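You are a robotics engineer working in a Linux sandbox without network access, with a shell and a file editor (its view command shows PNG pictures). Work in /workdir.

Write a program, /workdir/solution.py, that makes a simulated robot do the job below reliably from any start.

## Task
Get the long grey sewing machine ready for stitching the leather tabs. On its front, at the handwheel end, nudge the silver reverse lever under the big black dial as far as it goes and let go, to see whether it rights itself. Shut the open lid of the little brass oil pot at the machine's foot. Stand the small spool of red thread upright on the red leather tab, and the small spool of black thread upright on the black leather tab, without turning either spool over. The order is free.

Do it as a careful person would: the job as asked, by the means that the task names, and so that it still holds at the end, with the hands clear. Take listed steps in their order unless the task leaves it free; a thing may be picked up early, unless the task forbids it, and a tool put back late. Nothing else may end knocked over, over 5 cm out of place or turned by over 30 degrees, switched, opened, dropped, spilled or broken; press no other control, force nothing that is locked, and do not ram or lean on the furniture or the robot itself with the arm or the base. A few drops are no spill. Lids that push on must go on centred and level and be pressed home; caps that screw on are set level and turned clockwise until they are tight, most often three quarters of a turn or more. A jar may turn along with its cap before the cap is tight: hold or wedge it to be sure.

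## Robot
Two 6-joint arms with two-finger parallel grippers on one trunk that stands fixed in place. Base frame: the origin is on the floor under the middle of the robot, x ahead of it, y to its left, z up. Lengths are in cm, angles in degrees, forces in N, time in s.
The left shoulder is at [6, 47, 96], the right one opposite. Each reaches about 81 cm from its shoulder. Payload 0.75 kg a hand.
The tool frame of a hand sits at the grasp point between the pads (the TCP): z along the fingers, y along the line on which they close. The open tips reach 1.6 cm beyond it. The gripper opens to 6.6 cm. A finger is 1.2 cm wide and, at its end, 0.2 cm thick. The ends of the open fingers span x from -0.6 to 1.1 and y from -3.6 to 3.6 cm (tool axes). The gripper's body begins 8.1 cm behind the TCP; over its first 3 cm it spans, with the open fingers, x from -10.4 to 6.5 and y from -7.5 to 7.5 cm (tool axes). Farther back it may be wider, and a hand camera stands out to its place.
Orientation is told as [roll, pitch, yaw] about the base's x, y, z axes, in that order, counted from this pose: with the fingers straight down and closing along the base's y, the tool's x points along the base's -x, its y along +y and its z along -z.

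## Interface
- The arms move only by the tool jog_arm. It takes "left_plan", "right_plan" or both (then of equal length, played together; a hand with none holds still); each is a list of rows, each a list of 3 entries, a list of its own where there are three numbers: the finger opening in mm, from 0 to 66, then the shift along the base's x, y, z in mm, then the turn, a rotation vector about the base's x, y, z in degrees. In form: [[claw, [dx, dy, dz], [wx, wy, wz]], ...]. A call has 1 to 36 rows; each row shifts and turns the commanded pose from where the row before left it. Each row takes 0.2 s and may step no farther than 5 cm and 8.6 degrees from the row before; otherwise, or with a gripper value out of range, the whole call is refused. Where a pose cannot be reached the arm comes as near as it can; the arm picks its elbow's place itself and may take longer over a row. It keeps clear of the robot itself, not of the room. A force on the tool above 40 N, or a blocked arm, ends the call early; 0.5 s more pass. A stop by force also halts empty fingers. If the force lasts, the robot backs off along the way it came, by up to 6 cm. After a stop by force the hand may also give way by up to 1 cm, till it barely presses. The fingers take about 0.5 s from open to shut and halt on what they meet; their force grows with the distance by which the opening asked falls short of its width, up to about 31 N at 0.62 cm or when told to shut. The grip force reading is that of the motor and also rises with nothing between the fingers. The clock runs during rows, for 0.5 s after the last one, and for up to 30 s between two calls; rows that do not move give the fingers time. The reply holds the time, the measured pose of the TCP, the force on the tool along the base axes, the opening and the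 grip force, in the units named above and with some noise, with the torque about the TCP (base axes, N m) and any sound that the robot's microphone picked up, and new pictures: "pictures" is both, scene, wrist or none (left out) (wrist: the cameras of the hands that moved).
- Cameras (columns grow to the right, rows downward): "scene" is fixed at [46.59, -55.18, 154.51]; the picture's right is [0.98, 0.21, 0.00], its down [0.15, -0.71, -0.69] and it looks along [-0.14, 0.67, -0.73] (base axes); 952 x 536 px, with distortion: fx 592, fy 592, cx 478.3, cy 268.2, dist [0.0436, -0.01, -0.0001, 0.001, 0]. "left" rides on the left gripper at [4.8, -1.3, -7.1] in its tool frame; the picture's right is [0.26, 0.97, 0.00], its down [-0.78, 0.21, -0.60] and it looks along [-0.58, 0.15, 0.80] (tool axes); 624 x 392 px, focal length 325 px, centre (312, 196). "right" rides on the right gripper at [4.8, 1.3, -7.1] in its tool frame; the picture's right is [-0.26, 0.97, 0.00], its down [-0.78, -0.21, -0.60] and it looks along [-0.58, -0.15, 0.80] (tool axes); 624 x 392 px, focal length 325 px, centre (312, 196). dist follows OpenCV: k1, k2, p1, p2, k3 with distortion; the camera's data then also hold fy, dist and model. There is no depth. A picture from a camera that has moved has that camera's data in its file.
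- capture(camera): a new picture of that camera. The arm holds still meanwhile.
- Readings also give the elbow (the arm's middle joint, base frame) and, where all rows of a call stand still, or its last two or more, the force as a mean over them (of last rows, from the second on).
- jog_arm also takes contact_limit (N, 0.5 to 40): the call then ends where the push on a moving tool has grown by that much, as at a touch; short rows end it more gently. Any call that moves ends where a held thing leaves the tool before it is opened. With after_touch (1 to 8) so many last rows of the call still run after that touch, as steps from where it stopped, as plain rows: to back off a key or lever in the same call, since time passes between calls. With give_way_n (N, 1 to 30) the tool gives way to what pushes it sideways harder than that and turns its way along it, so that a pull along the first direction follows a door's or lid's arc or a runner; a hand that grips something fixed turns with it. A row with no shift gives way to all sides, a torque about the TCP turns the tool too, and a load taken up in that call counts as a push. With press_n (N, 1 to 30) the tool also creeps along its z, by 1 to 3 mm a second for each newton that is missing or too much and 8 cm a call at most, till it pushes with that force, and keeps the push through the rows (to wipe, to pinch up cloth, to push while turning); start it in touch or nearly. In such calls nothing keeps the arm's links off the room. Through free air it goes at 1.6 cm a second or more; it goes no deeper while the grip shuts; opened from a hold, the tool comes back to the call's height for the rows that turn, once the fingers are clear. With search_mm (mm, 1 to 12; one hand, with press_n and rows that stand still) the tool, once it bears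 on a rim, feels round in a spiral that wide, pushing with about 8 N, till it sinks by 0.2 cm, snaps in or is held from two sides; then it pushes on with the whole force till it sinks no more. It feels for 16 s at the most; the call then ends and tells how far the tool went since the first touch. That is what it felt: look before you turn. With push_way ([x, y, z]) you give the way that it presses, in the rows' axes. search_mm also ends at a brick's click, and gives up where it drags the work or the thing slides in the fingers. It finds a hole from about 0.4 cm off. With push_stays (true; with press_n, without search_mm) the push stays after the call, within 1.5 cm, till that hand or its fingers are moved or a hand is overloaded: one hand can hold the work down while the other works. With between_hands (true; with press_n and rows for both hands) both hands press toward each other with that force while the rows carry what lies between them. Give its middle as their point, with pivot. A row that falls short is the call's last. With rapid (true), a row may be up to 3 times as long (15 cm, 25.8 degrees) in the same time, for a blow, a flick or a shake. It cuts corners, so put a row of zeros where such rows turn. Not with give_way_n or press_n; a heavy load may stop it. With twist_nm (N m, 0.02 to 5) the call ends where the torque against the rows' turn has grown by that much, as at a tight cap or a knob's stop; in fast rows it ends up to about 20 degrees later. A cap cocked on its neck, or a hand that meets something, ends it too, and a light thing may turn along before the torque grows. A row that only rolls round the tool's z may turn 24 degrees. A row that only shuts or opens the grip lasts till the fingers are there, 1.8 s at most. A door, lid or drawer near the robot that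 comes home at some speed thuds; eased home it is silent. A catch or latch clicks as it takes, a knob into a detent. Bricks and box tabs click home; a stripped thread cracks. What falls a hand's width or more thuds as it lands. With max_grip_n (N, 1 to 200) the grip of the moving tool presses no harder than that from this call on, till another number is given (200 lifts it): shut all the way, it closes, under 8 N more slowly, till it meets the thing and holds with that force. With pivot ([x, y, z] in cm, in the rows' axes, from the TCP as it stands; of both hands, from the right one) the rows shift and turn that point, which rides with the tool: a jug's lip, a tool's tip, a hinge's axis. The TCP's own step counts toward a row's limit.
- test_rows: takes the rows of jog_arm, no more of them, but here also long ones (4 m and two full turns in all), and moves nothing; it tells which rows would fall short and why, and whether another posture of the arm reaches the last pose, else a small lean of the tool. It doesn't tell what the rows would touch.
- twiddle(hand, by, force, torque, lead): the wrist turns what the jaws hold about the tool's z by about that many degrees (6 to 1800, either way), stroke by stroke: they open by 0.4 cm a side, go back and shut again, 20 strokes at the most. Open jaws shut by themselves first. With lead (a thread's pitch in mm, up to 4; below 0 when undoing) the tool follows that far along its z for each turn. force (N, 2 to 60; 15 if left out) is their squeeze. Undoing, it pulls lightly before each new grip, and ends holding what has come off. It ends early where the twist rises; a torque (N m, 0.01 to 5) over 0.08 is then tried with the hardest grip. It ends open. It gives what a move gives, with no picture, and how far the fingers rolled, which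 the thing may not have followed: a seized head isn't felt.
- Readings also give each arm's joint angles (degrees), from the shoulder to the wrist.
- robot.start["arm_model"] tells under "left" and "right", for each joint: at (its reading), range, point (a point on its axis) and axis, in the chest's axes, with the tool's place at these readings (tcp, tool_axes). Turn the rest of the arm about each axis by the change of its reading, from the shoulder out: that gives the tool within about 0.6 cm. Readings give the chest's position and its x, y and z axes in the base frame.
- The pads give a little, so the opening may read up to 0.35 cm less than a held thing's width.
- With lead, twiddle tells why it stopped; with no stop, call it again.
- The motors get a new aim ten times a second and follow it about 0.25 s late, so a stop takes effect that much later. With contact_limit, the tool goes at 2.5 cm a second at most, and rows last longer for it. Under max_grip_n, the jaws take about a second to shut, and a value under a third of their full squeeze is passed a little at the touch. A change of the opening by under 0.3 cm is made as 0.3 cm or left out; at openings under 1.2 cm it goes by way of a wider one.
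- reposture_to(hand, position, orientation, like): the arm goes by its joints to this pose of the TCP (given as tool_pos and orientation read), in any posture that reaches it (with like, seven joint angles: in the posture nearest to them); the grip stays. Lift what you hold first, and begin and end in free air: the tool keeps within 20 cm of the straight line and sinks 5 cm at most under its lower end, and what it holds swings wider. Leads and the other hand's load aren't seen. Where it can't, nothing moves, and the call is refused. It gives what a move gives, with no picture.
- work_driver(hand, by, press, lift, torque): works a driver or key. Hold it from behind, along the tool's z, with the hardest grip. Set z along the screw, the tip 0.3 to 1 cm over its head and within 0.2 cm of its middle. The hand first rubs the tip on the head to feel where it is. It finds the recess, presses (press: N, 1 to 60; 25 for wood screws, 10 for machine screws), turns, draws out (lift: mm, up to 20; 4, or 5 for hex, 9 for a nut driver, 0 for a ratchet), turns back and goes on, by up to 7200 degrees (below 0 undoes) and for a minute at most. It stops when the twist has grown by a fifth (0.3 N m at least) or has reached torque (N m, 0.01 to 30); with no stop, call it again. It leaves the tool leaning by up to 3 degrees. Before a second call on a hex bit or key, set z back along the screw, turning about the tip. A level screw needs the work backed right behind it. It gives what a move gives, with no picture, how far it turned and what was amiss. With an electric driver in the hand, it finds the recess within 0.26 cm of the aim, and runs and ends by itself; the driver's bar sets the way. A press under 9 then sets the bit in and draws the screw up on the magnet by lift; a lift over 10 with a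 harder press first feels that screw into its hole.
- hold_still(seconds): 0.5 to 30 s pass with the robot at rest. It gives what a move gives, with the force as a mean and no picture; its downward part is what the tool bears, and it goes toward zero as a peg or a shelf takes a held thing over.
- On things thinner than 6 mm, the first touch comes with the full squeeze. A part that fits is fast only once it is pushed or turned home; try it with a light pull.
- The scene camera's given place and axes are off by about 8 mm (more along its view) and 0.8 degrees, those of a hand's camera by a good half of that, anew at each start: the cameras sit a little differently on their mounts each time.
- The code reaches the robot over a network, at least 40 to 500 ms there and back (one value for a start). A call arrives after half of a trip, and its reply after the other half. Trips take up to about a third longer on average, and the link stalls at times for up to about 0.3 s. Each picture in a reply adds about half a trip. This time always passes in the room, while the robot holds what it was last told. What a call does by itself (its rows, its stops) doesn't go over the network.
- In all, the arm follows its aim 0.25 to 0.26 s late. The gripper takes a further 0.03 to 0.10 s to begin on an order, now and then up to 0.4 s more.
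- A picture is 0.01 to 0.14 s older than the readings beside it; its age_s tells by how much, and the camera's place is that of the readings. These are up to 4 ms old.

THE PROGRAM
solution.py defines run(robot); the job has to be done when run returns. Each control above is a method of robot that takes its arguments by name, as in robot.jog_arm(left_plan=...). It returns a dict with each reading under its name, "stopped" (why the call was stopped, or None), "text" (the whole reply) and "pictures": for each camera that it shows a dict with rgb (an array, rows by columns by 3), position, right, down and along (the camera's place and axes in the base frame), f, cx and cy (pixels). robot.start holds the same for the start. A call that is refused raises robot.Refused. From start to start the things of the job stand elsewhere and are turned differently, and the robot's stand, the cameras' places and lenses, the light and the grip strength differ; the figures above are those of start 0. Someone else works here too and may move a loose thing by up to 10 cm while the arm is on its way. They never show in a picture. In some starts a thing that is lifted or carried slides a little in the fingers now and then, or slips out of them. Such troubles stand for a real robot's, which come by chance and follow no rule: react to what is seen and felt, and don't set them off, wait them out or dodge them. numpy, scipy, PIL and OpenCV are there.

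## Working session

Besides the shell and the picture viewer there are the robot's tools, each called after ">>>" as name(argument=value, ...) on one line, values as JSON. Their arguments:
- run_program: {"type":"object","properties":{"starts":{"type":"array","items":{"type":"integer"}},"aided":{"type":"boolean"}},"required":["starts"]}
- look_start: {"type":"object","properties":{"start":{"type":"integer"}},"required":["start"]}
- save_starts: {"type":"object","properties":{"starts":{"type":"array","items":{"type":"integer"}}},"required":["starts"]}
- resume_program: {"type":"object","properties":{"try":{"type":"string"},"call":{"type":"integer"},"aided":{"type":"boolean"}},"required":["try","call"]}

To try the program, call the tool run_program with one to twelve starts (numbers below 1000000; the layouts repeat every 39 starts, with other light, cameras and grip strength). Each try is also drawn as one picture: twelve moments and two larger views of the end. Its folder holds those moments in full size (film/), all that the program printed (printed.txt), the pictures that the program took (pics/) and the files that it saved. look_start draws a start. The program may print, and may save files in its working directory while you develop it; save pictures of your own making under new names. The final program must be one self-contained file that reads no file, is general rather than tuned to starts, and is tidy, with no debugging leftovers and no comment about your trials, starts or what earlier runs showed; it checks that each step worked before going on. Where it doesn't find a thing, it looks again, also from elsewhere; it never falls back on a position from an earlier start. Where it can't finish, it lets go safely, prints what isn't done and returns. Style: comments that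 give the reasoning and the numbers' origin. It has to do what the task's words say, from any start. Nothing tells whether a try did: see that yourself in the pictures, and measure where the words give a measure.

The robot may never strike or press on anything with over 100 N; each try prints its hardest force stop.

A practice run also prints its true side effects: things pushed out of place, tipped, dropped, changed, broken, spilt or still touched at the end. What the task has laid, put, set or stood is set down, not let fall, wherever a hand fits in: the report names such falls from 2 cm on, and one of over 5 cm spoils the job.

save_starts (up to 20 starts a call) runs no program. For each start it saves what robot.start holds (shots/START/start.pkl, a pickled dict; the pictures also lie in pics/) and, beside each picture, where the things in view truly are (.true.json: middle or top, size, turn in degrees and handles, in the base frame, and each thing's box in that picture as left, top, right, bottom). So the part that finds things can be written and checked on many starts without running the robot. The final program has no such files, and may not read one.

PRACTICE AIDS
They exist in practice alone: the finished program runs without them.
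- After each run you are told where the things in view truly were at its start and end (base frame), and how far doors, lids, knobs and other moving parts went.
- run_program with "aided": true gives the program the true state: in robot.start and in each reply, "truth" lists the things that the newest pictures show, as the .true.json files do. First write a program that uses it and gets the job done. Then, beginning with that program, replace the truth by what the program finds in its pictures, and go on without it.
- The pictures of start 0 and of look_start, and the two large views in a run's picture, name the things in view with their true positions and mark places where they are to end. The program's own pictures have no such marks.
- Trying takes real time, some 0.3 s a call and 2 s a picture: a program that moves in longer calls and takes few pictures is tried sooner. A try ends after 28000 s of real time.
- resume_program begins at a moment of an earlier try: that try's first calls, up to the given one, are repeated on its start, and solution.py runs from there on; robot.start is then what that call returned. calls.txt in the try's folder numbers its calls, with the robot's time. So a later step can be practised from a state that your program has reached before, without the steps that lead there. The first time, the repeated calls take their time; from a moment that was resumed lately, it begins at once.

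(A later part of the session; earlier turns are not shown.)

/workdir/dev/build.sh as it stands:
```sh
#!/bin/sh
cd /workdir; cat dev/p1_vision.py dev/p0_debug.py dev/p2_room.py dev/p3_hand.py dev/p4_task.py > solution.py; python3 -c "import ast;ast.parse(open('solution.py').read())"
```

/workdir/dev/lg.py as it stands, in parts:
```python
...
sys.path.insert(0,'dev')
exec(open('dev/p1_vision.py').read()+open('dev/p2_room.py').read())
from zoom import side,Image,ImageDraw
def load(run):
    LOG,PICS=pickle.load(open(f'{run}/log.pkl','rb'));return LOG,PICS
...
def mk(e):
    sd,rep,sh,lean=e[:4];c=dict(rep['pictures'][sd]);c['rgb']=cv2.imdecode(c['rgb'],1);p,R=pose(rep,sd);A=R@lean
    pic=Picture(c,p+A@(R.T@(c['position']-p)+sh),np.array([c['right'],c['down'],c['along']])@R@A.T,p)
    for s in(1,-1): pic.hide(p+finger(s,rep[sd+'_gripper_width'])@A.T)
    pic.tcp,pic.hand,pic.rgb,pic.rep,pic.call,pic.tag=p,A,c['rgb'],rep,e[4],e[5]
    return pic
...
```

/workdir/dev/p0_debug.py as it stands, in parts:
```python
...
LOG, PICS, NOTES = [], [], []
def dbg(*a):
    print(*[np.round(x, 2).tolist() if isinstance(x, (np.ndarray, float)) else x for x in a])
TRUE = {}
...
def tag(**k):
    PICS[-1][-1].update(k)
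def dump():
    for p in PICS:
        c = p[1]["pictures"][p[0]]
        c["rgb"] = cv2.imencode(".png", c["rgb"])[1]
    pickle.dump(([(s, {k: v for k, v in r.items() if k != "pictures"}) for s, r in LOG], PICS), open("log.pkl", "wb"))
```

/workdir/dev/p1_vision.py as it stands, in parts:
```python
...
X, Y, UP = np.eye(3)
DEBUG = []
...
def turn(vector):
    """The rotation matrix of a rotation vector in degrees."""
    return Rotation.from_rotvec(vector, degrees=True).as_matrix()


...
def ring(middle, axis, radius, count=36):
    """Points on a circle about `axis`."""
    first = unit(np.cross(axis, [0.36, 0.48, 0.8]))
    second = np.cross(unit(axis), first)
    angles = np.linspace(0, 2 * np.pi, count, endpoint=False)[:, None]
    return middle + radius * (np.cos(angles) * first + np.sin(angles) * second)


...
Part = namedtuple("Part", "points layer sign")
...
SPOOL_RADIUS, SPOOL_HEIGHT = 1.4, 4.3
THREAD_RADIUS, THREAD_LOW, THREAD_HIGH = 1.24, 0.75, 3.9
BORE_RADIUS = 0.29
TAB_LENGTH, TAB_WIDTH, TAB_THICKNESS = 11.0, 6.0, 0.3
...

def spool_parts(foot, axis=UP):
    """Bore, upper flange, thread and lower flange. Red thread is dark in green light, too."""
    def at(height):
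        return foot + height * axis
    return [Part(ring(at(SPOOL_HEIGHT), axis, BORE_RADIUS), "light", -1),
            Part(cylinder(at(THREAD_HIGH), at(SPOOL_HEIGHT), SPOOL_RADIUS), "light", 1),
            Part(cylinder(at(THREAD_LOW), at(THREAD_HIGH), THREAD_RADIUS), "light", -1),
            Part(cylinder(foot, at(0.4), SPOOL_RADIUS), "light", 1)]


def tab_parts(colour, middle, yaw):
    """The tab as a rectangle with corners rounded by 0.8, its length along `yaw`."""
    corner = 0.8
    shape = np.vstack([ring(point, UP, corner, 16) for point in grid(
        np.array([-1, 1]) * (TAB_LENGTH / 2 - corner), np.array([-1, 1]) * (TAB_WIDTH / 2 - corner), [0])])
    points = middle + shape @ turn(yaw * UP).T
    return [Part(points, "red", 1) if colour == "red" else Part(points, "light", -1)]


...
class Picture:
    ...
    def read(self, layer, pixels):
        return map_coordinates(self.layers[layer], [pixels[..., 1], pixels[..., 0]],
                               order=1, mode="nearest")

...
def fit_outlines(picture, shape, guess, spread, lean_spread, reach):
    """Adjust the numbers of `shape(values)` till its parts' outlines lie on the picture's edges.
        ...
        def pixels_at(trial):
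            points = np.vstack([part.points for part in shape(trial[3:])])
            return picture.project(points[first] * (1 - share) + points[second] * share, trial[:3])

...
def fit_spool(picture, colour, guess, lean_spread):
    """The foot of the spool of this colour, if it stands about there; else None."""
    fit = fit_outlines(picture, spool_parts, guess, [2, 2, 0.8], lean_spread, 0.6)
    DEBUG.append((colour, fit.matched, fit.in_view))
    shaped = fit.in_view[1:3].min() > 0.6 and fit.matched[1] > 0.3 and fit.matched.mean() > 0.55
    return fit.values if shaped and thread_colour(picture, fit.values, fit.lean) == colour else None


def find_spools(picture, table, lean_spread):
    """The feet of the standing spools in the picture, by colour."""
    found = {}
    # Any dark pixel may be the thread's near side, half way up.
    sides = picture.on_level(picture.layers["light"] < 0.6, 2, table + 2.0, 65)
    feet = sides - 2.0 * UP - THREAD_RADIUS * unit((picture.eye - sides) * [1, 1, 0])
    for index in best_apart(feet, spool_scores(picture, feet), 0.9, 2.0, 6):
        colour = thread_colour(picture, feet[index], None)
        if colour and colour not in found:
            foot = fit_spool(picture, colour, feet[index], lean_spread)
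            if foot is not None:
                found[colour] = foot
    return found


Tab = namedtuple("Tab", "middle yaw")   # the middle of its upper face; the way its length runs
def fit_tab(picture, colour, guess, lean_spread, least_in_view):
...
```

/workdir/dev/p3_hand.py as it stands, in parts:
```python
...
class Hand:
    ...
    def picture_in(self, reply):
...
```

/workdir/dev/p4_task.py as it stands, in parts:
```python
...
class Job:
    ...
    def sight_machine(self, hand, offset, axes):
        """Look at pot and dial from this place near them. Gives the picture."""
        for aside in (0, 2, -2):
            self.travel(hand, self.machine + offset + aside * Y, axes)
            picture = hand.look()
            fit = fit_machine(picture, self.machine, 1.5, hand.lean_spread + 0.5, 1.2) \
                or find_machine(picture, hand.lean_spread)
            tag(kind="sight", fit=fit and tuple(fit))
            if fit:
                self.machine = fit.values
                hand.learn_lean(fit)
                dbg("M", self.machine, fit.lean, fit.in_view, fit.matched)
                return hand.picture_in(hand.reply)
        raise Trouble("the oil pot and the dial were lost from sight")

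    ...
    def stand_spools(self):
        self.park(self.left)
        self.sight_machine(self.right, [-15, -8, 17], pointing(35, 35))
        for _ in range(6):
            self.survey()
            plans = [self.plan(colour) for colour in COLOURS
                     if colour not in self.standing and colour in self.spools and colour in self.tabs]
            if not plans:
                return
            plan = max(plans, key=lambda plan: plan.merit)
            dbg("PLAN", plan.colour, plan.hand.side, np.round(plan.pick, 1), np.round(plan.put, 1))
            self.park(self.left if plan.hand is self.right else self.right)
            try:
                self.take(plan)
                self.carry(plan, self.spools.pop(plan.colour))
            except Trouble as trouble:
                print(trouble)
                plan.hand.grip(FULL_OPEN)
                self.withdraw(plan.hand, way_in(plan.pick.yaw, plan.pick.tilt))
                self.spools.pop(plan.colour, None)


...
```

```bash
cd /workdir; python3 - <<'E'
s=open('dev/p1_vision.py').read()
s=s.replace("THREAD_RADIUS, THREAD_LOW, THREAD_HIGH = 1.24, 0.75, 3.9\n","""THREAD_RADIUS = 1.28
# Half a spool's profile, as distance from its end and radius; the two halves are alike.
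FLANGE_PROFILE = [(0.0, SPOOL_RADIUS), (0.37, SPOOL_RADIUS), (0.53, 1.0)]
THREAD_PROFILE = [(0.53, 1.0), (0.72, THREAD_RADIUS)]
""")
old=s[s.index("def spool_parts("):s.index("def tab_parts(")]
s=s.replace(old,'''def spool_parts(foot, axis=UP):
    """Bore, upper flange, thread and lower flange. Red thread is dark in green light, too."""
    circle = ring(0.0, axis, 1.0)

    def from_foot(profile):
        return np.vstack([foot + height * axis + radius * circle for height, radius in profile])

    def from_top(profile):
        return from_foot([(SPOOL_HEIGHT - depth, radius) for depth, radius in profile])

    return [Part(from_top([(0.0, BORE_RADIUS)]), "light", -1),
            Part(from_top(FLANGE_PROFILE), "light", 1),
            Part(np.vstack([from_top(THREAD_PROFILE), from_foot(THREAD_PROFILE)]), "light", -1),
            Part(from_foot(FLANGE_PROFILE), "light", 1)]


''')
s=s.replace("""np.array([-1, 1]) * (TAB_WIDTH / 2 - corner), [0])])""","""np.array([-1, 1]) * (TAB_WIDTH / 2 - corner),
        [0, -TAB_THICKNESS])])""")
s=s.replace("fit.matched[1] > 0.3 and fit.matched.mean() > 0.55","fit.matched[1] > 0.25 and fit.matched[1:].mean() > 0.55")
s=s.replace('''def find_spools(''','''def fit_held_spool(picture, foot, axis):
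    """Foot and axis of the spool in the fingers, from about where it should be; else None."""
    def axis_of(values):
        return turn(np.r_[values[3:], 0]) @ axis

    fit = fit_outlines(picture, lambda values: spool_parts(values[:3], axis_of(values)),
                       np.r_[foot, 0, 0], [1, 1, 1, 10, 10], 0.01, 0.6)
    DEBUG.append(("held", fit.matched, fit.in_view))
    return (fit.values[:3], axis_of(fit.values)) if fit.matched[1:].mean() > 0.5 else None


def find_spools(''')
open('dev/p1_vision.py','w').write(s)
s=open('dev/p0_debug.py').read()
s=s.replace("    print(*[np.round","    print(file=DBG, *[np.round").replace("def dbg(*a):","import io\nDBG = io.StringIO()\ndef dbg(*a):")
s=s.replace("def dump():\n","def dump():\n    open('dbg.txt', 'w').write(DBG.getvalue())\n")
open('dev/p0_debug.py','w').write(s)
s=open('dev/p4_task.py').read()
s=s.replace("                print(trouble)\n","                print(trouble)\n                dbg('TROUBLE', trouble)\n")
s=s.replace("return hand.picture_in(hand.reply)","return picture")
open('dev/p4_task.py','w').write(s)
E
cat > dev/z3.py <<'E'
exec(open('dev/lg.py').read().split("if __name__")[0])
for run in('runs/006_start0','runs/006_start3'):
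  L,P=load(run)
  for e in P[:30]:
    k=e[5].get('kind')
    if k=='spool':
        pic=mk(e);g=pic.tag['before'];f=fit_spool(pic,pic.tag['colour'],g,.7)
        print(e[4],round(np.linalg.norm(g-pic.eye)),f is not None and f.round(2),DEBUG[-1][1].round(2),{c:v.round(2) for c,v in find_spools(pic,82.3,1).items()})
        t=pic.tag.get('tab')
        if t: print('   tab',fit_tab(pic,pic.tag['colour'],Tab(*t),1,.4))
    if k in('held','tab','over','setdown'):
        pic=mk(e);pic.hidden[:]=0;g=pic.tag['foot'] if k=='held' else pic.tcp+pic.hand@pic.tag['held']
        r=fit_held_spool(pic,g,UP);print(e[4],k,r and ((r[0]-g).round(2),np.degrees(r[1][:2]).round(1)),DEBUG[-1][1].round(2))
E
python3 dev/z3.py; dev/build.sh
```

```text
52 22 [39.77 -6.81 81.96] [1.   0.61 1.   0.83] {'red': array([39.72, -6.93, 81.93]), 'black': array([53.02, -2.49, 82.46])}
54 16 [39.57 -7.17 82.07] [0.83 0.61 1.   0.94] {'red': array([39.48, -7.26, 82.08]), 'black': array([52.81, -2.83, 82.5 ])}
56 11 [39.36 -7.32 82.22] [0.45 0.42 1.   0.87] {'red': array([39.32, -7.36, 82.29]), 'black': array([52.68, -3.03, 82.58])}
58 held (array([0.17, 0.05, 0.09]), array([-2.3, -2.7])) [0.52 0.58 0.68 1.  ]
65 tab (array([0.21, 0.  , 0.09]), array([-1.9, -1.4])) [0.57 0.61 0.52 1.  ]
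68 over (array([ 0.21, -0.06,  0.12]), array([-2.9, -2.1])) [0.52 0.64 0.52 0.95]
77 setdown (array([ 0.04, -0.12,  0.22]), array([-2.3, -1.9])) [0.48 0.59 0.48 1.  ]
81 22 [ 46.17 -17.83  82.27] [1.   0.65 0.76 0.92] {'black': array([52.9 , -2.42, 82.52])}
   tab Tab(middle=array([ 45.64959233, -17.79522039,  82.69303976]), yaw=np.float64(0.6102367090201869))
83 20 False [0.25 0.56 0.21 0.37] {'black': array([52.38, -3.47, 82.  ])}
85 15 [52.32 -3.48 82.19] [1.   0.51 1.   1.  ] {'black': array([52.29, -3.49, 82.17])}
87 9 [52.34 -3.49 82.19] [0.   0.7  1.   0.72] {'black': array([52.33, -3.5 , 82.19])}
93 21 False [0.25 0.19 0.1  0.14] {'black': array([52.39, -3.45, 81.99])}
55 21 [ 40.91 -11.93  81.92] [1.   0.91 0.97 1.  ] {'red': array([ 40.82, -12.04,  81.9 ]), 'black': array([44.21, -6.58, 81.95])}
57 17 [ 40.8  -12.09  81.94] [0.64 1.   0.97 1.  ] {'red': array([ 40.75, -12.15,  81.94]), 'black': array([44.01, -6.81, 82.04])}
59 11 [ 40.71 -12.18  82.07] [0.58 0.86 1.   0.95] {'red': array([ 40.7 , -12.19,  82.08])}
61 held (array([0.12, 0.07, 0.01]), array([-1.2, -2. ])) [0.47 0.78 0.71 1.  ]
68 tab (array([0.1 , 0.02, 0.1 ]), array([-1.3, -1.2])) [0.55 0.56 0.56 1.  ]
71 over (array([0.12, 0.04, 0.12]), array([-2.8, -2.2])) [0.5  0.59 0.63 1.  ]
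79 setdown (array([0.02, 0.  , 0.11]), array([-2.1, -1.9])) [0.55 0.56 0.57 1.  ]
83 22 [ 49.63 -17.52  82.22] [1.   0.8  0.77 1.  ] {'red': array([ 49.51, -17.62,  82.21])}
   tab Tab(middle=array([ 49.41789639, -17.81819532,  82.45869016]), yaw=np.float64(74.9694167995635))
85 22 [44.08 -6.78 81.83] [1.   0.93 1.   0.96] {'black': array([43.99, -6.9 , 81.82]), 'red': array([ 49.6 , -17.79,  82.1 ])}
87 17 [43.94 -6.95 81.92] [0.82 0.73 1.   0.97] {'black': array([43.9 , -7.01, 81.93])}
89 11 [43.82 -7.08 82.04] [0.63 0.55 1.   0.92] {'black': array([43.81, -7.1 , 82.06])}
91 held (array([0.05, 0.11, 0.09]), array([-1.7, -2.3])) [0.6  0.61 0.72 1.  ]
100 tab (array([ 0.04,  0.17, -0.  ]), array([-0.6, -1.9])) [0.45 0.98 0.85 1.  ]
```

>>> run_program(starts=[0,1,5,9,10,18], aided=true)

```text
start 0: the program ran to its end; ended at 175 s after 118 calls; force stops 0; side effects: none; picture: runs/007_start0/film.png
truly, at the start (base frame, cm): reverse lever middle [52.8, 17.5, 87.1], turned to -0.0 degrees (shut 0.0, open 22.0); oil reservoir lid middle [53.3, 10.1, 91.2], turned to 110.0 degrees (shut 0.0, open 110.0); thread spool middle [39.4, -7.7, 84.1], turned 25.0 degrees; leather tab middle [45.4, -18.5, 82.1], turned -90.0 degrees; thread spool middle [52.3, -3.6, 84.1], turned 166.0 degrees; leather tab middle [32.0, 7.0, 82.3], turned -180.0 degrees; thread take-up lever middle [56.4, 77.1, 100.9], turned to 0.0 degrees (shut 0.0, open 45.0); thread tension knob middle [55.6, 73.6, 96.7], turned to 120.0 degrees (shut 0.0, open 240.0); loose elastic cord middle [44.6, 64.2, 82.2]; loose elastic cord middle [44.4, 59.6, 82.1]; handwheel middle [61.2, -1.2, 98.4], turned to 0.0 degrees (shut 0.0, open 360.0); presser foot middle [63.1,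 81.6, 85.8], slid to 0.79 (shut 0.0, open 1.1); bobbin slide plate middle [60.4, 85.1, 82.1], slid to 0.0 (shut 0.0, open 5.0); stitch length dial middle [54.8, 17.5, 92.5], turned to 60.0 degrees (shut 0.0, open 120.0)
truly, at the end (base frame, cm): reverse lever middle [52.8, 17.5, 87.1], turned to -0.0 degrees (shut 0.0, open 22.0); oil reservoir lid middle [53.3, 6.5, 88.6], turned to -0.0 degrees (shut 0.0, open 110.0); thread spool middle [45.5, -18.3, 84.4], turned 11.0 degrees; leather tab middle [45.4, -18.5, 82.1], turned -90.0 degrees; thread spool middle [32.3, 6.0, 84.6], turned -148.0 degrees; leather tab middle [32.1, 7.1, 82.3], turned 179.0 degrees; wound bobbin middle [62.2, 32.9, 105.0], turned 90.0 degrees; loose elastic cord middle [44.4, 59.6, 82.1]; bobbin winder latch middle [63.7, 35.0, 105.0], turned to 0.0 degrees (shut 0.0, open 46.0); loose elastic cord middle [44.6, 64.2, 82.2]; thread tension knob middle [55.6, 73.6, 96.7], turned to 120.0 degrees (shut 0.0, open 240.0); thin cord middle [53.2, 29.4, 82.7]; thin cord middle [53.4, 29.1, 82.7]; thin cord middle [53.2, 29.5, 82.4]; thin cord middle [53.3, 29.1, 82.4]; winder tension knob middle [64.6, 23.5, 107.7], turned to 90.0 degrees (shut 0.0, open 180.0)
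truly, parts that move: reverse lever turns from 0 (shut) to 22 (open) degrees: -0 at the start, -0 to 22 on the way, -0 at the end; oil reservoir lid turns from 0 (shut) to 110 (open) degrees: 110 at the start, -0 to 110 on the way, -0 at the end; thread take-up lever turns from 0 (shut) to 45 (open) degrees: 0 at the start, 0 to 0 on the way, 0 at the end; thread tension knob turns from 0 (shut) to 240 (open) degrees: 120 at the start, 120 to 120 on the way, 120 at the end; handwheel turns from 0 (shut) to 360 (open) degrees: 0 at the start, 0 to 0 on the way, 0 at the end; presser foot slides from 0 (shut) to 11 (open) mm: 7.9 at the start, 7.9 to 7.9 on the way, 7.9 at the end; bobbin slide plate slides from 0 (shut) to 50 (open) mm: 0 at the start, 0 to 0 on the way, 0 at the end; stitch length dial turns from 0 (shut) to 120 (open) degrees: 60 at the start, 60 to 60 on the way, 60 at the end

start 1: the program ran to its end; ended at 204 s after 120 calls; force stops 0; side effects: none; picture: runs/007_start1/film.png
truly, at the start (base frame, cm): reverse lever middle [62.8, 17.5, 87.1], turned to -0.0 degrees (shut 0.0, open 22.0); oil reservoir lid middle [63.3, 10.1, 91.2], turned to 110.0 degrees (shut 0.0, open 110.0); thread spool middle [52.3, -7.0, 84.1], turned -5.0 degrees; leather tab middle [50.0, -20.1, 82.1], turned 20.0 degrees; thread spool middle [47.1, 6.2, 84.1], turned -166.0 degrees; leather tab middle [42.0, 7.0, 82.3], turned -180.0 degrees; thread take-up lever middle [66.4, 77.1, 100.9], turned to 0.0 degrees (shut 0.0, open 45.0); thread tension knob middle [65.6, 73.6, 96.7], turned to 120.0 degrees (shut 0.0, open 240.0); loose elastic cord middle [54.6, 64.2, 82.2]; loose elastic cord middle [54.4, 59.6, 82.1]; foot pressure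 screw middle [71.9, 80.2, 106.7], turned to 120.0 degrees (shut 0.0, open 240.0)
truly, at the end (base frame, cm): reverse lever middle [62.8, 17.5, 87.1], turned to -0.0 degrees (shut 0.0, open 22.0); oil reservoir lid middle [63.3, 6.5, 88.6], turned to -0.0 degrees (shut 0.0, open 110.0); thread spool middle [51.3, -19.4, 84.4], turned -14.0 degrees; leather tab middle [50.0, -20.0, 82.1], turned 20.0 degrees; thread spool middle [42.5, 7.9, 84.6], turned -158.0 degrees; leather tab middle [42.1, 7.2, 82.3], turned -180.0 degrees; loose elastic cord middle [54.4, 59.6, 82.1]; loose elastic cord middle [54.6, 64.2, 82.2]; wound bobbin middle [72.2, 32.9, 105.0], turned 90.0 degrees
truly, parts that move: reverse lever turns from 0 (shut) to 22 (open) degrees: -0 at the start, -0 to 22 on the way, -0 at the end; oil reservoir lid turns from 0 (shut) to 110 (open) degrees: 110 at the start, -0 to 110 on the way, -0 at the end; thread take-up lever turns from 0 (shut) to 45 (open) degrees: 0 at the start, 0 to 0 on the way, 0 at the end; thread tension knob turns from 0 (shut) to 240 (open) degrees: 120 at the start, 120 to 120 on the way, 120 at the end; foot pressure screw turns from 0 (shut) to 240 (open) degrees: 120 at the start, 120 to 120 on the way, 120 at the end; stitch length dial turns from 0 (shut) to 120 (open) degrees: 60 at the start, 60 to 60 on the way, 60 at the end; handwheel turns from 0 (shut) to 360 (open) degrees: 0 at the start, 0 to 0 on the way, 0 at the end; machine power switch turns from -12 (shut) to 12 (open) degrees: -12 at the start, -12 to -12 on the way, -12 at the end

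start 5: the program ran to its end; ended at 288 s after 199 calls; force stops 0; side effects: none; picture: runs/007_start5/film.png
truly, at the start (base frame, cm): reverse lever middle [52.8, 22.5, 87.1], turned to -0.0 degrees (shut 0.0, open 22.0); oil reservoir lid middle [53.3, 15.1, 91.2], turned to 110.0 degrees (shut 0.0, open 110.0); thread spool middle [59.1, -3.3, 84.1], turned -86.0 degrees; leather tab middle [34.8, -16.1, 82.1], turned 75.0 degrees; thread spool middle [43.9, 7.0, 84.1], turned 148.0 degrees; leather tab middle [32.0, 12.0, 82.3], turned -180.0 degrees; thread tension knob middle [55.6, 78.6, 96.7], turned to 120.0 degrees (shut 0.0, open 240.0); loose elastic cord middle [44.6, 69.2, 82.2]; loose elastic cord middle [44.4, 64.5, 82.1]; handwheel middle [61.2, 3.8, 98.4], turned to 0.0 degrees (shut 0.0, open 360.0); presser foot middle [63.1, 86.6, 85.8], slid to 0.79 (shut 0.0, open 1.1); stitch length dial middle [54.8, 22.5, 92.5], turned to 60.0 degrees (shut 0.0, open 120.0); bobbin slide plate middle [60.4, 90.0, 82.1], slid to 0.0 (shut 0.0, open 5.0)
truly, at the end (base frame, cm): reverse lever middle [52.8, 22.5, 87.1], turned to -0.0 degrees (shut 0.0, open 22.0); oil reservoir lid middle [53.3, 11.5, 88.6], turned to -0.0 degrees (shut 0.0, open 110.0); thread spool middle [35.6, -15.6, 84.4], turned -87.0 degrees; leather tab middle [34.8, -16.1, 82.1], turned 74.0 degrees; thread spool middle [31.9, 13.0, 84.6], turned 161.0 degrees; leather tab middle [32.0, 12.1, 82.3], turned 180.0 degrees; wound bobbin middle [62.2, 37.9, 105.0], turned 90.0 degrees; bobbin winder latch middle [63.7, 40.0, 105.0], turned to 0.0 degrees (shut 0.0, open 46.0); loose elastic cord middle [44.4, 64.5, 82.1]; winder tension knob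 middle [64.6, 28.4, 107.7], turned to 90.0 degrees (shut 0.0, open 180.0); thin cord middle [53.2, 34.4, 82.7]; thin cord middle [53.4, 34.1, 82.7]; thin cord middle [53.3, 34.4, 82.4]; thin cord middle [53.3, 34.1, 82.4]; stitch length dial middle [54.8, 22.5, 92.5], turned to 60.0 degrees (shut 0.0, open 120.0); thin cord middle [53.3, 33.7, 82.2]
truly, parts that move: reverse lever turns from 0 (shut) to 22 (open) degrees: -0 at the start, -0 to 22 on the way, -0 at the end; oil reservoir lid turns from 0 (shut) to 110 (open) degrees: 110 at the start, -0 to 110 on the way, -0 at the end; thread tension knob turns from 0 (shut) to 240 (open) degrees: 120 at the start, 120 to 120 on the way, 120 at the end; handwheel turns from 0 (shut) to 360 (open) degrees: 0 at the start, 0 to 0 on the way, 0 at the end; presser foot slides from 0 (shut) to 11 (open) mm: 7.9 at the start, 7.9 to 7.9 on the way, 7.9 at the end; stitch length dial turns from 0 (shut) to 120 (open) degrees: 60 at the start, 60 to 60 on the way, 60 at the end; bobbin slide plate slides from 0 (shut) to 50 (open) mm: 0 at the start, 0 to 0 on the way, 0 at the end; winder tension knob turns from 0 (shut) to 180 (open) degrees: 90 at the start, 90 to 90 on the way, 90 at the end
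the red spool is not where it was
the red spool is not where it was
the red spool is not where it was
the red spool is not where it was
the red spool is not where it was

start 9: the program crashed; ended at 134 s after 101 calls; force stops 1, the hardest at 46 N; side effects: none; picture: runs/007_start9/film.png
truly, at the start (base frame, cm): reverse lever middle [52.8, 7.5, 87.1], turned to -0.0 degrees (shut 0.0, open 22.0); oil reservoir lid middle [53.3, 0.1, 91.2], turned to 110.0 degrees (shut 0.0, open 110.0); thread spool middle [52.7, -11.9, 84.1], turned 114.0 degrees; leather tab middle [33.4, -17.0, 82.1], turned -173.0 degrees; thread spool middle [50.5, -16.9, 84.1], turned -20.0 degrees; leather tab middle [32.0, -3.0, 82.3], turned -180.0 degrees; thread take-up lever middle [56.4, 67.1, 100.9], turned to 0.0 degrees (shut 0.0, open 45.0); thread tension knob middle [55.6, 63.6, 96.7], turned to 120.0 degrees (shut 0.0, open 240.0); walking foot screw middle [61.0, 72.1, 105.5], turned to 120.0 degrees (shut 0.0, open 240.0); foot pressure screw middle [61.9, 70.2, 106.7], turned to 120.0 degrees (shut 0.0, open 240.0); air valve ball middle [36.9, 83.2, 82.0], slid to -0.0 (shut 0.0, open 0.2); loose elastic cord middle [44.6, 54.2, 82.2]; needle bar middle [61.6, 71.6, 88.6], slid to 0.0 (shut 0.0, open 2.8); handwheel middle [61.2, -11.2, 98.4], turned to 0.0 degrees (shut 0.0, open 360.0); loose elastic cord middle [44.4, 49.5, 82.1]; presser foot middle [63.1, 71.6, 85.8], slid to 0.79 (shut 0.0, open 1.1)
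truly, at the end (base frame, cm): reverse lever middle [52.8, 7.5, 87.1], turned to -0.0 degrees (shut 0.0, open 22.0); oil reservoir lid middle [53.3, -3.5, 88.6], turned to -0.0 degrees (shut 0.0, open 110.0); thread spool middle [52.7, -11.9, 84.1], turned 114.0 degrees; leather tab middle [33.4, -17.0, 82.1], turned -173.0 degrees; thread spool middle [33.6, -2.1, 84.6], turned -15.0 degrees; leather tab middle [32.1, -2.8, 82.3], turned -180.0 degrees; stitch length dial middle [54.8, 7.5, 92.5], turned to 60.0 degrees (shut 0.0, open 120.0); thin cord middle [54.6, 12.7, 82.4]; thin cord middle [54.4, 12.9, 82.3]; thin cord middle [54.5, 13.4, 82.2]; thin cord middle [54.3, 13.6, 82.5]; thin cord middle [54.2, 13.7, 82.8]; thin cord middle [54.3, 13.7, 82.7]; thin cord middle [54.1, 14.2, 82.7]; thin cord middle [54.0, 14.5, 82.5]; thin cord middle [54.3, 14.4, 82.2]
truly, parts that move: reverse lever turns from 0 (shut) to 22 (open) degrees: -0 at the start, -0 to 22 on the way, -0 at the end; oil reservoir lid turns from 0 (shut) to 110 (open) degrees: 110 at the start, -0 to 110 on the way, -0 at the end; thread take-up lever turns from 0 (shut) to 45 (open) degrees: 0 at the start, 0 to 0 on the way, 0 at the end; thread tension knob turns from 0 (shut) to 240 (open) degrees: 120 at the start, 120 to 120 on the way, 120 at the end; walking foot screw turns from 0 (shut) to 240 (open) degrees: 120 at the start, 120 to 120 on the way, 120 at the end; foot pressure screw turns from 0 (shut) to 240 (open) degrees: 120 at the start, 120 to 120 on the way, 120 at the end; air valve ball slides from 0 (shut) to 2 (open) mm: -0 at the start, -0 to -0 on the way, -0 at the end; needle bar slides from 0 (shut) to 28 (open) mm: 0 at the start, 0 to 0 on the way, 0 at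 the end
the red spool is not where it was
Traceback (most recent call last):
  File "solution.py", line 1026, in run
    job.stand_spools()
    ~~~~~~~~~~~~~~~~^^
  File "solution.py", line 1000, in stand_spools
    self.survey()
    ~~~~~~~~~~~^^
  File "solution.py", line 899, in survey
    self.travel(hand, self.machine + offset, pointing(yaw, tilt))
    ~~~~~~~~~~~^^^^^^^^^^^^^^^^^^^^^^^^^^^^^^^^^^^^^^^^^^^^^^^^^^
  File "solution.py", line 773, in travel
    hand.play([row for pose in poses for row in hand.rows_to(*pose, step=4.0)])
    ~~~~~~~~~^^^^^^^^^^^^^^^^^^^^^^^^^^^^^^^^^^^^^^^^^^^^^^^^^^^^^^^^^^^^^^^^^^
  File "solution.py", line 646, in play
    raise Trouble(f"the {self.side} hand was stopped ({self.reply['stopped']})")
<run_path>.Trouble: the right hand was stopped (stopped in row 5 (right hand): the force on the tool passed its limit at 46 N (the readings are from after the stop); the commanded pose is now the measured one)

start 10: the program ran to its end; ended at 197 s after 119 calls; force stops 0; side effects: none; picture: runs/007_start10/film.png
truly, at the start (base frame, cm): reverse lever middle [52.8, 17.5, 87.1], turned to -0.0 degrees (shut 0.0, open 22.0); oil reservoir lid middle [53.3, 10.1, 91.2], turned to 110.0 degrees (shut 0.0, open 110.0); thread spool middle [56.4, -4.0, 84.1], turned -122.0 degrees; leather tab middle [38.9, -16.8, 82.1], turned 17.0 degrees; thread spool middle [36.3, -5.7, 84.1], turned 173.0 degrees; leather tab middle [32.0, 7.0, 82.3], turned -180.0 degrees; thread take-up lever middle [56.4, 77.1, 100.9], turned to 0.0 degrees (shut 0.0, open 45.0); thread tension knob middle [55.6, 73.6, 96.7], turned to 120.0 degrees (shut 0.0, open 240.0); loose elastic cord middle [44.6, 64.2, 82.2]; foot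 pressure screw middle [61.9, 80.2, 106.7], turned to 120.0 degrees (shut 0.0, open 240.0); loose elastic cord middle [44.4, 59.5, 82.1]; handwheel middle [61.2, -1.2, 98.4], turned to 0.0 degrees (shut 0.0, open 360.0); stitch length dial middle [54.8, 17.5, 92.5], turned to 60.0 degrees (shut 0.0, open 120.0); presser foot middle [63.1, 81.6, 85.8], slid to 0.79 (shut 0.0, open 1.1); bobbin slide plate middle [60.4, 85.0, 82.1], slid to 0.0 (shut 0.0, open 5.0)
truly, at the end (base frame, cm): reverse lever middle [52.8, 17.5, 87.1], turned to -0.0 degrees (shut 0.0, open 22.0); oil reservoir lid middle [53.3, 6.5, 88.6], turned to -0.0 degrees (shut 0.0, open 110.0); thread spool middle [56.4, -4.0, 84.1], turned -122.0 degrees; leather tab middle [38.9, -16.8, 82.1], turned 17.0 degrees; thread spool middle [32.2, 7.4, 84.6], turned -175.0 degrees; leather tab middle [32.1, 7.1, 82.3], turned 180.0 degrees; loose elastic cord middle [44.4, 59.5, 82.1]; wound bobbin middle [62.2, 32.9, 105.0], turned 90.0 degrees; bobbin winder latch middle [63.7, 35.0, 105.0], turned to 0.0 degrees (shut 0.0, open 46.0); loose elastic cord middle [44.6, 64.2, 82.2]; thread tension knob middle [55.6, 73.6, 96.7], turned to 120.0 degrees (shut 0.0, open 240.0); thread take-up lever middle [56.4, 77.1, 100.9], turned to 0.0 degrees (shut 0.0, open 45.0); thin cord middle [53.2, 29.4, 82.7]; thin cord middle [53.3, 29.4, 82.4]; thin cord middle [53.4, 29.1, 82.7]; thin cord middle [53.3, 29.1, 82.4]
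truly, parts that move: reverse lever turns from 0 (shut) to 22 (open) degrees: -0 at the start, -0 to 22 on the way, -0 at the end; oil reservoir lid turns from 0 (shut) to 110 (open) degrees: 110 at the start, -0 to 110 on the way, -0 at the end; thread take-up lever turns from 0 (shut) to 45 (open) degrees: 0 at the start, 0 to 0 on the way, 0 at the end; thread tension knob turns from 0 (shut) to 240 (open) degrees: 120 at the start, 120 to 120 on the way, 120 at the end; foot pressure screw turns from 0 (shut) to 240 (open) degrees: 120 at the start, 120 to 120 on the way, 120 at the end; handwheel turns from 0 (shut) to 360 (open) degrees: 0 at the start, 0 to 0 on the way, 0 at the end; stitch length dial turns from 0 (shut) to 120 (open) degrees: 60 at the start, 60 to 60 on the way, 60 at the end; presser foot slides from 0 (shut) to 11 (open) mm: 7.9 at the start, 7.9 to 7.9 on the way, 7.9 at the end
the red spool is not where it was
the red spool is not where it was
the red spool is not where it was
the red spool is not where it was
the red spool is not where it was

start 18: the program ran to its end; ended at 166 s after 120 calls; force stops 0; side effects: none; picture: runs/007_start18/film.png
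truly, at the start (base frame, cm): reverse lever middle [52.8, 17.5, 87.1], turned to -0.0 degrees (shut 0.0, open 22.0); oil reservoir lid middle [53.3, 10.1, 91.2], turned to 110.0 degrees (shut 0.0, open 110.0); thread spool middle [31.8, -10.7, 84.1], turned 49.0 degrees; leather tab middle [34.1, -19.1, 82.1], turned -163.0 degrees; thread spool middle [53.5, 0.3, 84.1], turned 103.0 degrees; leather tab middle [32.0, 7.0, 82.3], turned -180.0 degrees; stitch length dial middle [54.8, 17.5, 92.5], turned to 60.0 degrees (shut 0.0, open 120.0); winder tension knob middle [64.6, 23.4, 107.7], turned to 90.0 degrees (shut 0.0, open 180.0); thin cord middle [54.1, 24.8, 83.0]; thin cord middle [54.2, 23.7, 82.8]; thin cord middle [53.9, 25.4, 82.9]; thin cord middle [53.7, 26.1, 82.8]; thin cord middle [53.8, 25.1, 82.7]; thin cord middle [54.1, 24.2, 82.7]; thin cord middle [53.7, 26.5, 82.9]; thin cord middle [54.3, 23.8, 82.7]
truly, at the end (base frame, cm): reverse lever middle [52.8, 17.5, 87.1], turned to -0.0 degrees (shut 0.0, open 22.0); oil reservoir lid middle [53.3, 6.5, 88.6], turned to -0.0 degrees (shut 0.0, open 110.0); thread spool middle [34.1, -18.8, 84.4], turned 39.0 degrees; leather tab middle [34.1, -19.1, 82.1], turned -163.0 degrees; thread spool middle [31.3, 7.9, 84.6], turned 129.0 degrees; leather tab middle [32.1, 7.0, 82.3], turned 179.0 degrees; thin cord middle [53.2, 29.4, 82.7]; thin cord middle [53.3, 29.4, 82.4]; thin cord middle [53.4, 29.1, 82.7]; thin cord middle [53.3, 29.1, 82.4]; winder tension knob middle [64.6, 23.4, 107.7], turned to 90.0 degrees (shut 0.0, open 180.0); thin cord middle [53.3, 28.7, 82.2]; thin cord middle [53.5, 28.7, 82.4]; thin cord middle [53.6, 27.7, 82.6]; thin cord middle [53.7, 27.8, 82.5]; thin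 cord middle [53.6, 27.5, 82.3]
truly, parts that move: reverse lever turns from 0 (shut) to 22 (open) degrees: -0 at the start, -0 to 22 on the way, -0 at the end; oil reservoir lid turns from 0 (shut) to 110 (open) degrees: 110 at the start, -0 to 110 on the way, -0 at the end; stitch length dial turns from 0 (shut) to 120 (open) degrees: 60 at the start, 60 to 60 on the way, 60 at the end; winder tension knob turns from 0 (shut) to 180 (open) degrees: 90 at the start, 90 to 90 on the way, 90 at the end; handwheel turns from 0 (shut) to 360 (open) degrees: 0 at the start, 0 to 0 on the way, 0 at the end; machine power switch turns from -12 (shut) to 12 (open) degrees: -12 at the start, -12 to -12 on the way, -12 at the end; bobbin winder latch turns from 0 (shut) to 46 (open) degrees: 0 at the start, 0 to 0 on the way, 0 at the end; thread tension knob turns from 0 (shut) to 240 (open) degrees: 120 at the start, 120 to 120 on the way, 120 at the end
```

```bash
cd /workdir; for s in 5 10; do echo == $s; grep -v "jog\|route" runs/007_start$s/dbg.txt | cut -c1-170 | sed -n '13,36p'; done; echo == 9; tail -22 runs/007_start9/dbg.txt | cut -c1-190
```

```text
== 5
tips [0.29, -1.44, 7.09] True
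M [53.25, 12.74, 81.6] [1.12, 1.03, -0.63] [0.88, 0.45] [0.62, 0.72]
M [52.71, 12.16, 83.3] [2.75, 0.7, -0.67] [1.0, 1.0] [0.78, 0.95]
search {'black': [44.4, 7.7, 82.2]} {}
search {} {'red': [35.8, -15.2, 82.7, 165.0]}
search {'red': [59.7, -2.6, 82.9], 'black': [44.6, 8.3, 81.9]} {'red': [35.8, -15.2, 82.7, 165.0]}
search {'red': [59.1, -3.0, 83.1], 'black': [44.7, 7.5, 82.7]} {'red': [35.8, -15.2, 82.7, 165.0]}
search {'red': [59.6, -2.6, 82.7]} {'red': [35.8, -15.2, 82.7, 165.0]}
search {} {'red': [35.8, -15.2, 82.7, 165.0]}
search {} {'red': [35.8, -15.2, 82.7, 165.0]}
search {'black': [43.8, 7.1, 82.3]} {'red': [35.8, -15.2, 82.7, 165.0]}
PLAN red right [2.8, 3.0, 49.6, 50.0] [3.0, 20.7, 46.9, 50.0]
spool red [59.66, -2.62, 82.88] [58.78, -2.36, 81.86]
spool red [58.78, -2.36, 81.86] [58.8, -2.55, 81.99]
spool red [58.8, -2.55, 81.99] None
TROUBLE the red spool is not where it was
search {} {'red': [35.8, -15.2, 82.7, 165.0], 'black': [32.0, 12.7, 83.3, 90.3]}
search {} {'red': [35.8, -15.2, 82.7, 165.0], 'black': [32.0, 12.7, 83.3, 90.3]}
search {'black': [44.6, 8.2, 82.0]} {'red': [35.8, -15.2, 82.7, 165.0], 'black': [32.0, 12.7, 83.3, 90.3]}
search {'black': [44.6, 7.6, 82.7]} {'red': [35.8, -15.2, 82.7, 165.0], 'black': [32.0, 12.7, 83.3, 90.3]}
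search {'red': [59.7, -2.6, 82.7], 'black': [44.3, 7.5, 82.0]} {'red': [35.8, -15.2, 82.7, 165.0], 'black': [32.0, 12.7, 83.3, 90.3]}
PLAN black right [3.0, 5.1, 55.0, 35.0] [3.0, 12.8, 66.5, 35.0]
spool black [44.38, 7.71, 82.22] [43.84, 7.81, 81.92]
spool black [43.84, 7.81, 81.92] [43.75, 7.53, 82.0]
== 10
tips [0.34, -1.26, 7.41] True
M [54.13, 9.57, 80.88] [-0.34, 0.6, -0.83] [0.84, 0.53] [0.81, 0.79]
right camera [-0.34, -0.37, 0.09] 0.89
M [53.34, 6.77, 82.69] [1.26, -1.97, 2.88] [1.0, 1.0] [0.81, 0.95]
search {'black': [36.5, -5.6, 81.4]} {'black': [32.7, 7.4, 82.8, 89.4]}
search {'red': [58.6, -3.4, 82.5]} {'black': [32.7, 7.4, 82.8, 89.4], 'red': [40.2, -16.4, 82.6, 105.7]}
PLAN black right [3.0, 13.7, 53.6, 20.0] [3.0, 12.1, 63.9, 20.0]
spool black [36.51, -5.64, 81.43] [36.83, -5.32, 81.28]
spool black [36.83, -5.32, 81.28] [36.57, -5.65, 81.41]
spool black [36.57, -5.65, 81.41] [36.36, -5.85, 81.56]
miss [0.05, 0.12, -0.12]
tab Tab(middle=array([32.66349219,  7.40326604, 82.75687285]), yaw=np.float64(89.3865182741538)) Tab(middle=array([32.08720961,  6.84851216, 82.14275491]), yaw=np.float64
down [0.17, 0.47, -0.5] True
spool black [32.31, 7.4, 81.62] [32.51, 7.81, 81.63]
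after Tab(middle=array([32.20713522,  7.08163604, 82.29680335]), yaw=np.float64(88.97780798296894)) [0.31, 0.73, -0.66]
PLAN red right [1.2, 1.8, 79.6, 60.0] [3.0, 19.9, 41.9, 60.0]
spool red [58.63, -3.41, 82.52] None
TROUBLE the red spool is not where it was
search {} {'black': [32.1, 6.8, 82.1, 89.6], 'red': [40.2, -16.4, 82.6, 105.7]}
search {'red': [58.5, -3.5, 82.5]} {'black': [32.1, 6.8, 82.1, 89.6], 'red': [40.2, -16.4, 82.6, 105.7]}
PLAN red right [1.2, 1.9, 79.6, 60.0] [3.0, 19.9, 41.9, 60.0]
spool red [58.55, -3.46, 82.53] None
TROUBLE the red spool is not where it was
search {} {'black': [32.1, 6.8, 82.1, 89.6], 'red': [40.2, -16.4, 82.6, 105.7]}
== 9
after None None
PLAN red right [1.9, 1.9, 36.9, 55.0] [3.0, 10.1, 47.2, 55.0]
route [0.0, 0.0, 0.0] room 7.65 2.5
  jog r 91 t 122.1 tcp [37.91, -14.24, 91.9] lag [8.3, -2.59, -0.81] rot [5, -5, -10] F [-11, -9, 3] w 6.6 j [39, 2, -43]   rev=-0.0 oil=-0.0 sp[52.7,-11.9,84.1]t0 sp[33.6,-2.1,84.6]t1
  jog r 92 t 122.8 tcp [37.93, -14.22, 91.92] lag [8.28, -2.61, -0.83] rot [5, -5, -10] F [-10, -9, 4] w 6.6 j [39, 2, -43]   rev=-0.0 oil=-0.0 sp[52.7,-11.9,84.1]t0 sp[33.6,-2.1,84.6]t1
spool red [53.83, -11.11, 82.59] [53.27, -11.42, 82.2]
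  jog r 93 t 125.4 tcp [41.88, -11.48, 89.15] lag [7.58, -2.8, -1.2] rot [5, -5, -10] F [-2, 2, 2] w 6.6 j [124, 3, -128]   rev=-0.0 oil=-0.0 sp[52.7,-11.9,84.1]t0 sp[33.6,-2.1,84.6]t1
  jog r 94 t 126.2 tcp [41.87, -11.5, 89.12] lag [7.59, -2.78, -1.17] rot [5, -5, -10] F [-1, 2, 2] w 6.6 j [124, 3, -129]   rev=-0.0 oil=-0.0 sp[52.7,-11.9,84.1]t0 sp[33.6,-2.1,84.6]t1
spool red [53.27, -11.42, 82.2] None
TROUBLE the red spool is not where it was
  jog r 95 t 127.1 tcp [41.88, -11.53, 89.09] lag [7.58, -2.75, -1.14] rot [5, -5, -10] F [-1, 1, 2] w 6.6 j [124, 3, -129]   rev=-0.0 oil=-0.0 sp[52.7,-11.9,84.1]t0 sp[33.6,-2.1,84.6]t1
  jog r 96 t 128.3 tcp [40.06, -10.99, 88.15] lag [-5.8, -6.26, 7.94] rot [6, -6, -11] F [10, 9, -8] w 6.6 j [144, 2, -147]   rev=-0.0 oil=-0.0 sp[52.7,-11.9,84.1]t0 sp[33.6,-2.1,84.6]t1
route [0.0, 0.0, 0.0] room 6.52 2.5
  jog r 97 t 129.1 tcp [39.95, -11.0, 88.12] lag [-9.12, -7.28, 17.2] rot [-23, 21, 2] F [4, 3, -4] w 6.6 j [147, 1, -150]   rev=-0.0 oil=-0.0 sp[52.7,-11.9,84.1]t0 sp[33.6,-2.1,84.6]t1
  jog r 98 t 130.0 tcp [39.94, -11.0, 88.12] lag [-9.11, -7.28, 17.2] rot [-23, 21, 3] F [3, 1, -5] w 6.6 j [148, 1, -150]   rev=-0.0 oil=-0.0 sp[52.7,-11.9,84.1]t0 sp[33.6,-2.1,84.6]t1
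search {} {'black': [32.7, -2.1, 83.3, 89.3], 'red': [34.7, -16.0, 83.0, 96.0]}
route [0.0, 0.0, 0.0] room 6.46 2.5
  jog r 99 t 131.3 tcp [40.3, -10.61, 88.57] lag [-11.47, -21.67, 18.75] rot [-23, 32, -22] F [-2, -2, 7] w 6.6 j [164, 4, -168]   rev=-0.0 oil=-0.0 sp[52.7,-11.9,84.1]t0 sp[33.6,-2.1,84.6]t
  jog r 100 t 132.1 tcp [40.34, -10.62, 88.59] lag [-11.51, -21.66, 18.73] rot [-23, 32, -21] F [-3, -2, 6] w 6.6 j [166, 4, -169]   rev=-0.0 oil=-0.0 sp[52.7,-11.9,84.1]t0 sp[33.6,-2.1,84.6
search {} {'black': [32.7, -2.1, 83.3, 89.3], 'red': [34.7, -16.0, 83.0, 96.0]}
route [0.0, 0.0, 0.0] room 6.48 2.5
  jog r 101 t 133.7 tcp [44.83, -3.16, 83.42] lag [-6.0, -25.12, 23.9] rot [-27, 39, -33] F [10, 11, -3] w 6.6 j [166, 24, -174] stopped in row 5 (right hand): the force on the tool passed i
```

```bash
cd /workdir; python3 - <<'E'
import pickle
L,P=pickle.load(open('runs/007_start9/log.pkl','rb'))
print(L[92][1]['text'])
for i in range(88,103):
    r=L[i][1];print(i-1,r['right_joint angles'],[l for l in r['text'].split('\n') if not l.startswith(('left','right','time','chest'))],[k for k in r if k not in L[3][1]])
import glob,collections,re
C=collections.Counter()
for f in glob.glob('runs/00[67]*/log.pkl'):
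    for _,r in pickle.load(open(f,'rb'))[0][2:]:
        for l in r['text'].split('\n'):
            if not l.startswith(('left_','right_','time','chest')): C[re.sub(r'-?[\d.]+','N',l)]+=1
for k,v in C.most_common(): print(v,k[:300])
E
sed -n 88,103p runs/007_start9/calls.txt | cut -c1-200
```

```text
time_s: 122.1
left_tool_pos: [30.0, 46.96, 112.13]
left_orientation: [2.0, -0.4, 0.9]
left_wrist_force: [1.2, 0.7, 0.6]
left_torque: [0.03, -0.04, 0.01]
left_gripper_width: 6.58
left_finger_force: 0.0
left_joint angles: [1.8, -21.6, 0.0, 100.0, -2.0, 101.3, 2.3]
left_elbow: [0.51, 47.2, 126.07]
right_tool_pos: [37.91, -14.24, 91.9]
right_orientation: [-2.4, -47.0, 50.1]
right_wrist_force: [-10.7, -9.1, 2.8]
right_torque: [-0.12, 0.18, 0.18]
right_gripper_width: 6.6
right_finger_force: 0.1
right_joint angles: [45.2, 5.1, 0.0, 126.3, 39.3, 2.0, -42.6]
right_elbow: [12.1, -40.89, 125.3]
right hand out of reach, approached as far as the arm can: row 4 (row 4: the arm can't take that pose from this posture; short by 1.6 cm and 2.0 degrees)
right joints allow a turn about the tool's z of: [280.0, -130.0]
chest position: [0.01, -0.0, 96.0]
chest axes: [[1.0, 0.0, 0.0], [0.0, 1.0, 0.0], [0.0, 0.0, 1.0]]
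87 [58.7, 24.5, 0.0, 107.9, 9.3, 7.4, -11.4] [] ["right joints allow a turn about the tool's z of"]
88 [58.7, 24.5, 0.0, 107.9, 8.0, 8.3, -10.2] [] ['left_mean force', 'right_mean force', "right joints allow a turn about the tool's z of"]
89 [58.7, 1.7, 0.0, 124.8, 4.8, 14.9, -7.0] [] ["right joints allow a turn about the tool's z of"]
90 [58.7, 1.6, 0.0, 124.9, 4.9, 14.9, -7.1] [] ['left_mean force', 'right_mean force', "right joints allow a turn about the tool's z of"]
91 [45.2, 5.1, 0.0, 126.3, 39.3, 2.0, -42.6] [] ['right hand out of reach, approached as far as the arm can', "right joints allow a turn about the tool's z of"]
92 [45.2, 5.2, 0.0, 126.3, 39.3, 1.9, -42.7] [] ['left_mean force', 'right_mean force', "right joints allow a turn about the tool's z of"]
93 [43.8, 15.9, 0.0, 117.7, 123.8, 2.7, -128.4] [] ["right joints allow a turn about the tool's z of"]
94 [43.8, 15.9, 0.0, 117.8, 124.5, 2.8, -128.7] [] ['left_mean force', 'right_mean force', "right joints allow a turn about the tool's z of"]
95 [43.8, 15.9, 0.0, 117.8, 124.5, 2.8, -128.7] [] ['left_mean force', 'right_mean force', "right joints allow a turn about the tool's z of"]
96 [46.2, 15.9, 0.0, 119.2, 143.9, 1.5, -146.6] [] ['right hand out of reach, approached as far as the arm can', "right joints allow a turn about the tool's z of"]
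97 [46.4, 15.9, 0.0, 119.2, 147.0, 1.3, -149.6] [] ['right hand out of reach, approached as far as the arm can', "right joints allow a turn about the tool's z of"]
98 [46.4, 15.9, 0.0, 119.2, 148.0, 1.3, -150.5] [] ['left_mean force', 'right_mean force', "right joints allow a turn about the tool's z of"]
99 [46.3, 16.0, 0.0, 119.5, 164.3, 4.2, -167.5] [] ['right hand out of reach, approached as far as the arm can', "right joints allow a turn about the tool's z of"]
100 [46.3, 16.0, 0.0, 119.5, 166.0, 4.3, -168.6] [] ['left_mean force', 'right_mean force', "right joints allow a turn about the tool's z of"]
101 [46.5, 36.4, 0.0, 105.6, 166.0, 23.9, -173.9] ['stops so far: 1, the hardest at 46 N', 'stopped in row 5 (right hand): the force on the tool passed its limit at 46 N (the readings are from after the stop); the commanded pose is now the measured one'] ['right hand out of reach, approached as far as the arm can', "right joints allow a turn about the tool's z of", 'stops so far', 'stopped in row 5 (right hand)']
657 right joints allow a turn about the tool's z of: [N, N]
368 left joints allow a turn about the tool's z of: [N, N]
16 heard: thud
7 right hand out of reach, approached as far as the arm can: row N (row N: joint N at its end (N is at the shoulder); short by N cm and N degrees)
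3 right hand out of reach, approached as far as the arm can: row N (row N: the arm can't take that pose from this posture; short by N cm and N degrees)
1 stops so far: N, the hardest at N N
1 stopped in row N (right hand): the force on the tool passed its limit at N N (the readings are from after the stop); the commanded pose is now the measured one
1 right hand out of reach, approached as far as the arm can: row N (row N: the arm is stretched; short by N cm and N degrees)
88 116.2 s jog_arm
89 119.1 s jog_arm
90 119.9 s jog_arm
91 122.1 s jog_arm
92 122.8 s jog_arm
93 125.4 s jog_arm
94 126.2 s jog_arm
95 127.1 s jog_arm
96 128.3 s jog_arm
97 129.1 s jog_arm
98 130.0 s jog_arm
99 131.3 s jog_arm
100 132.1 s jog_arm
101 133.7 s jog_arm
```

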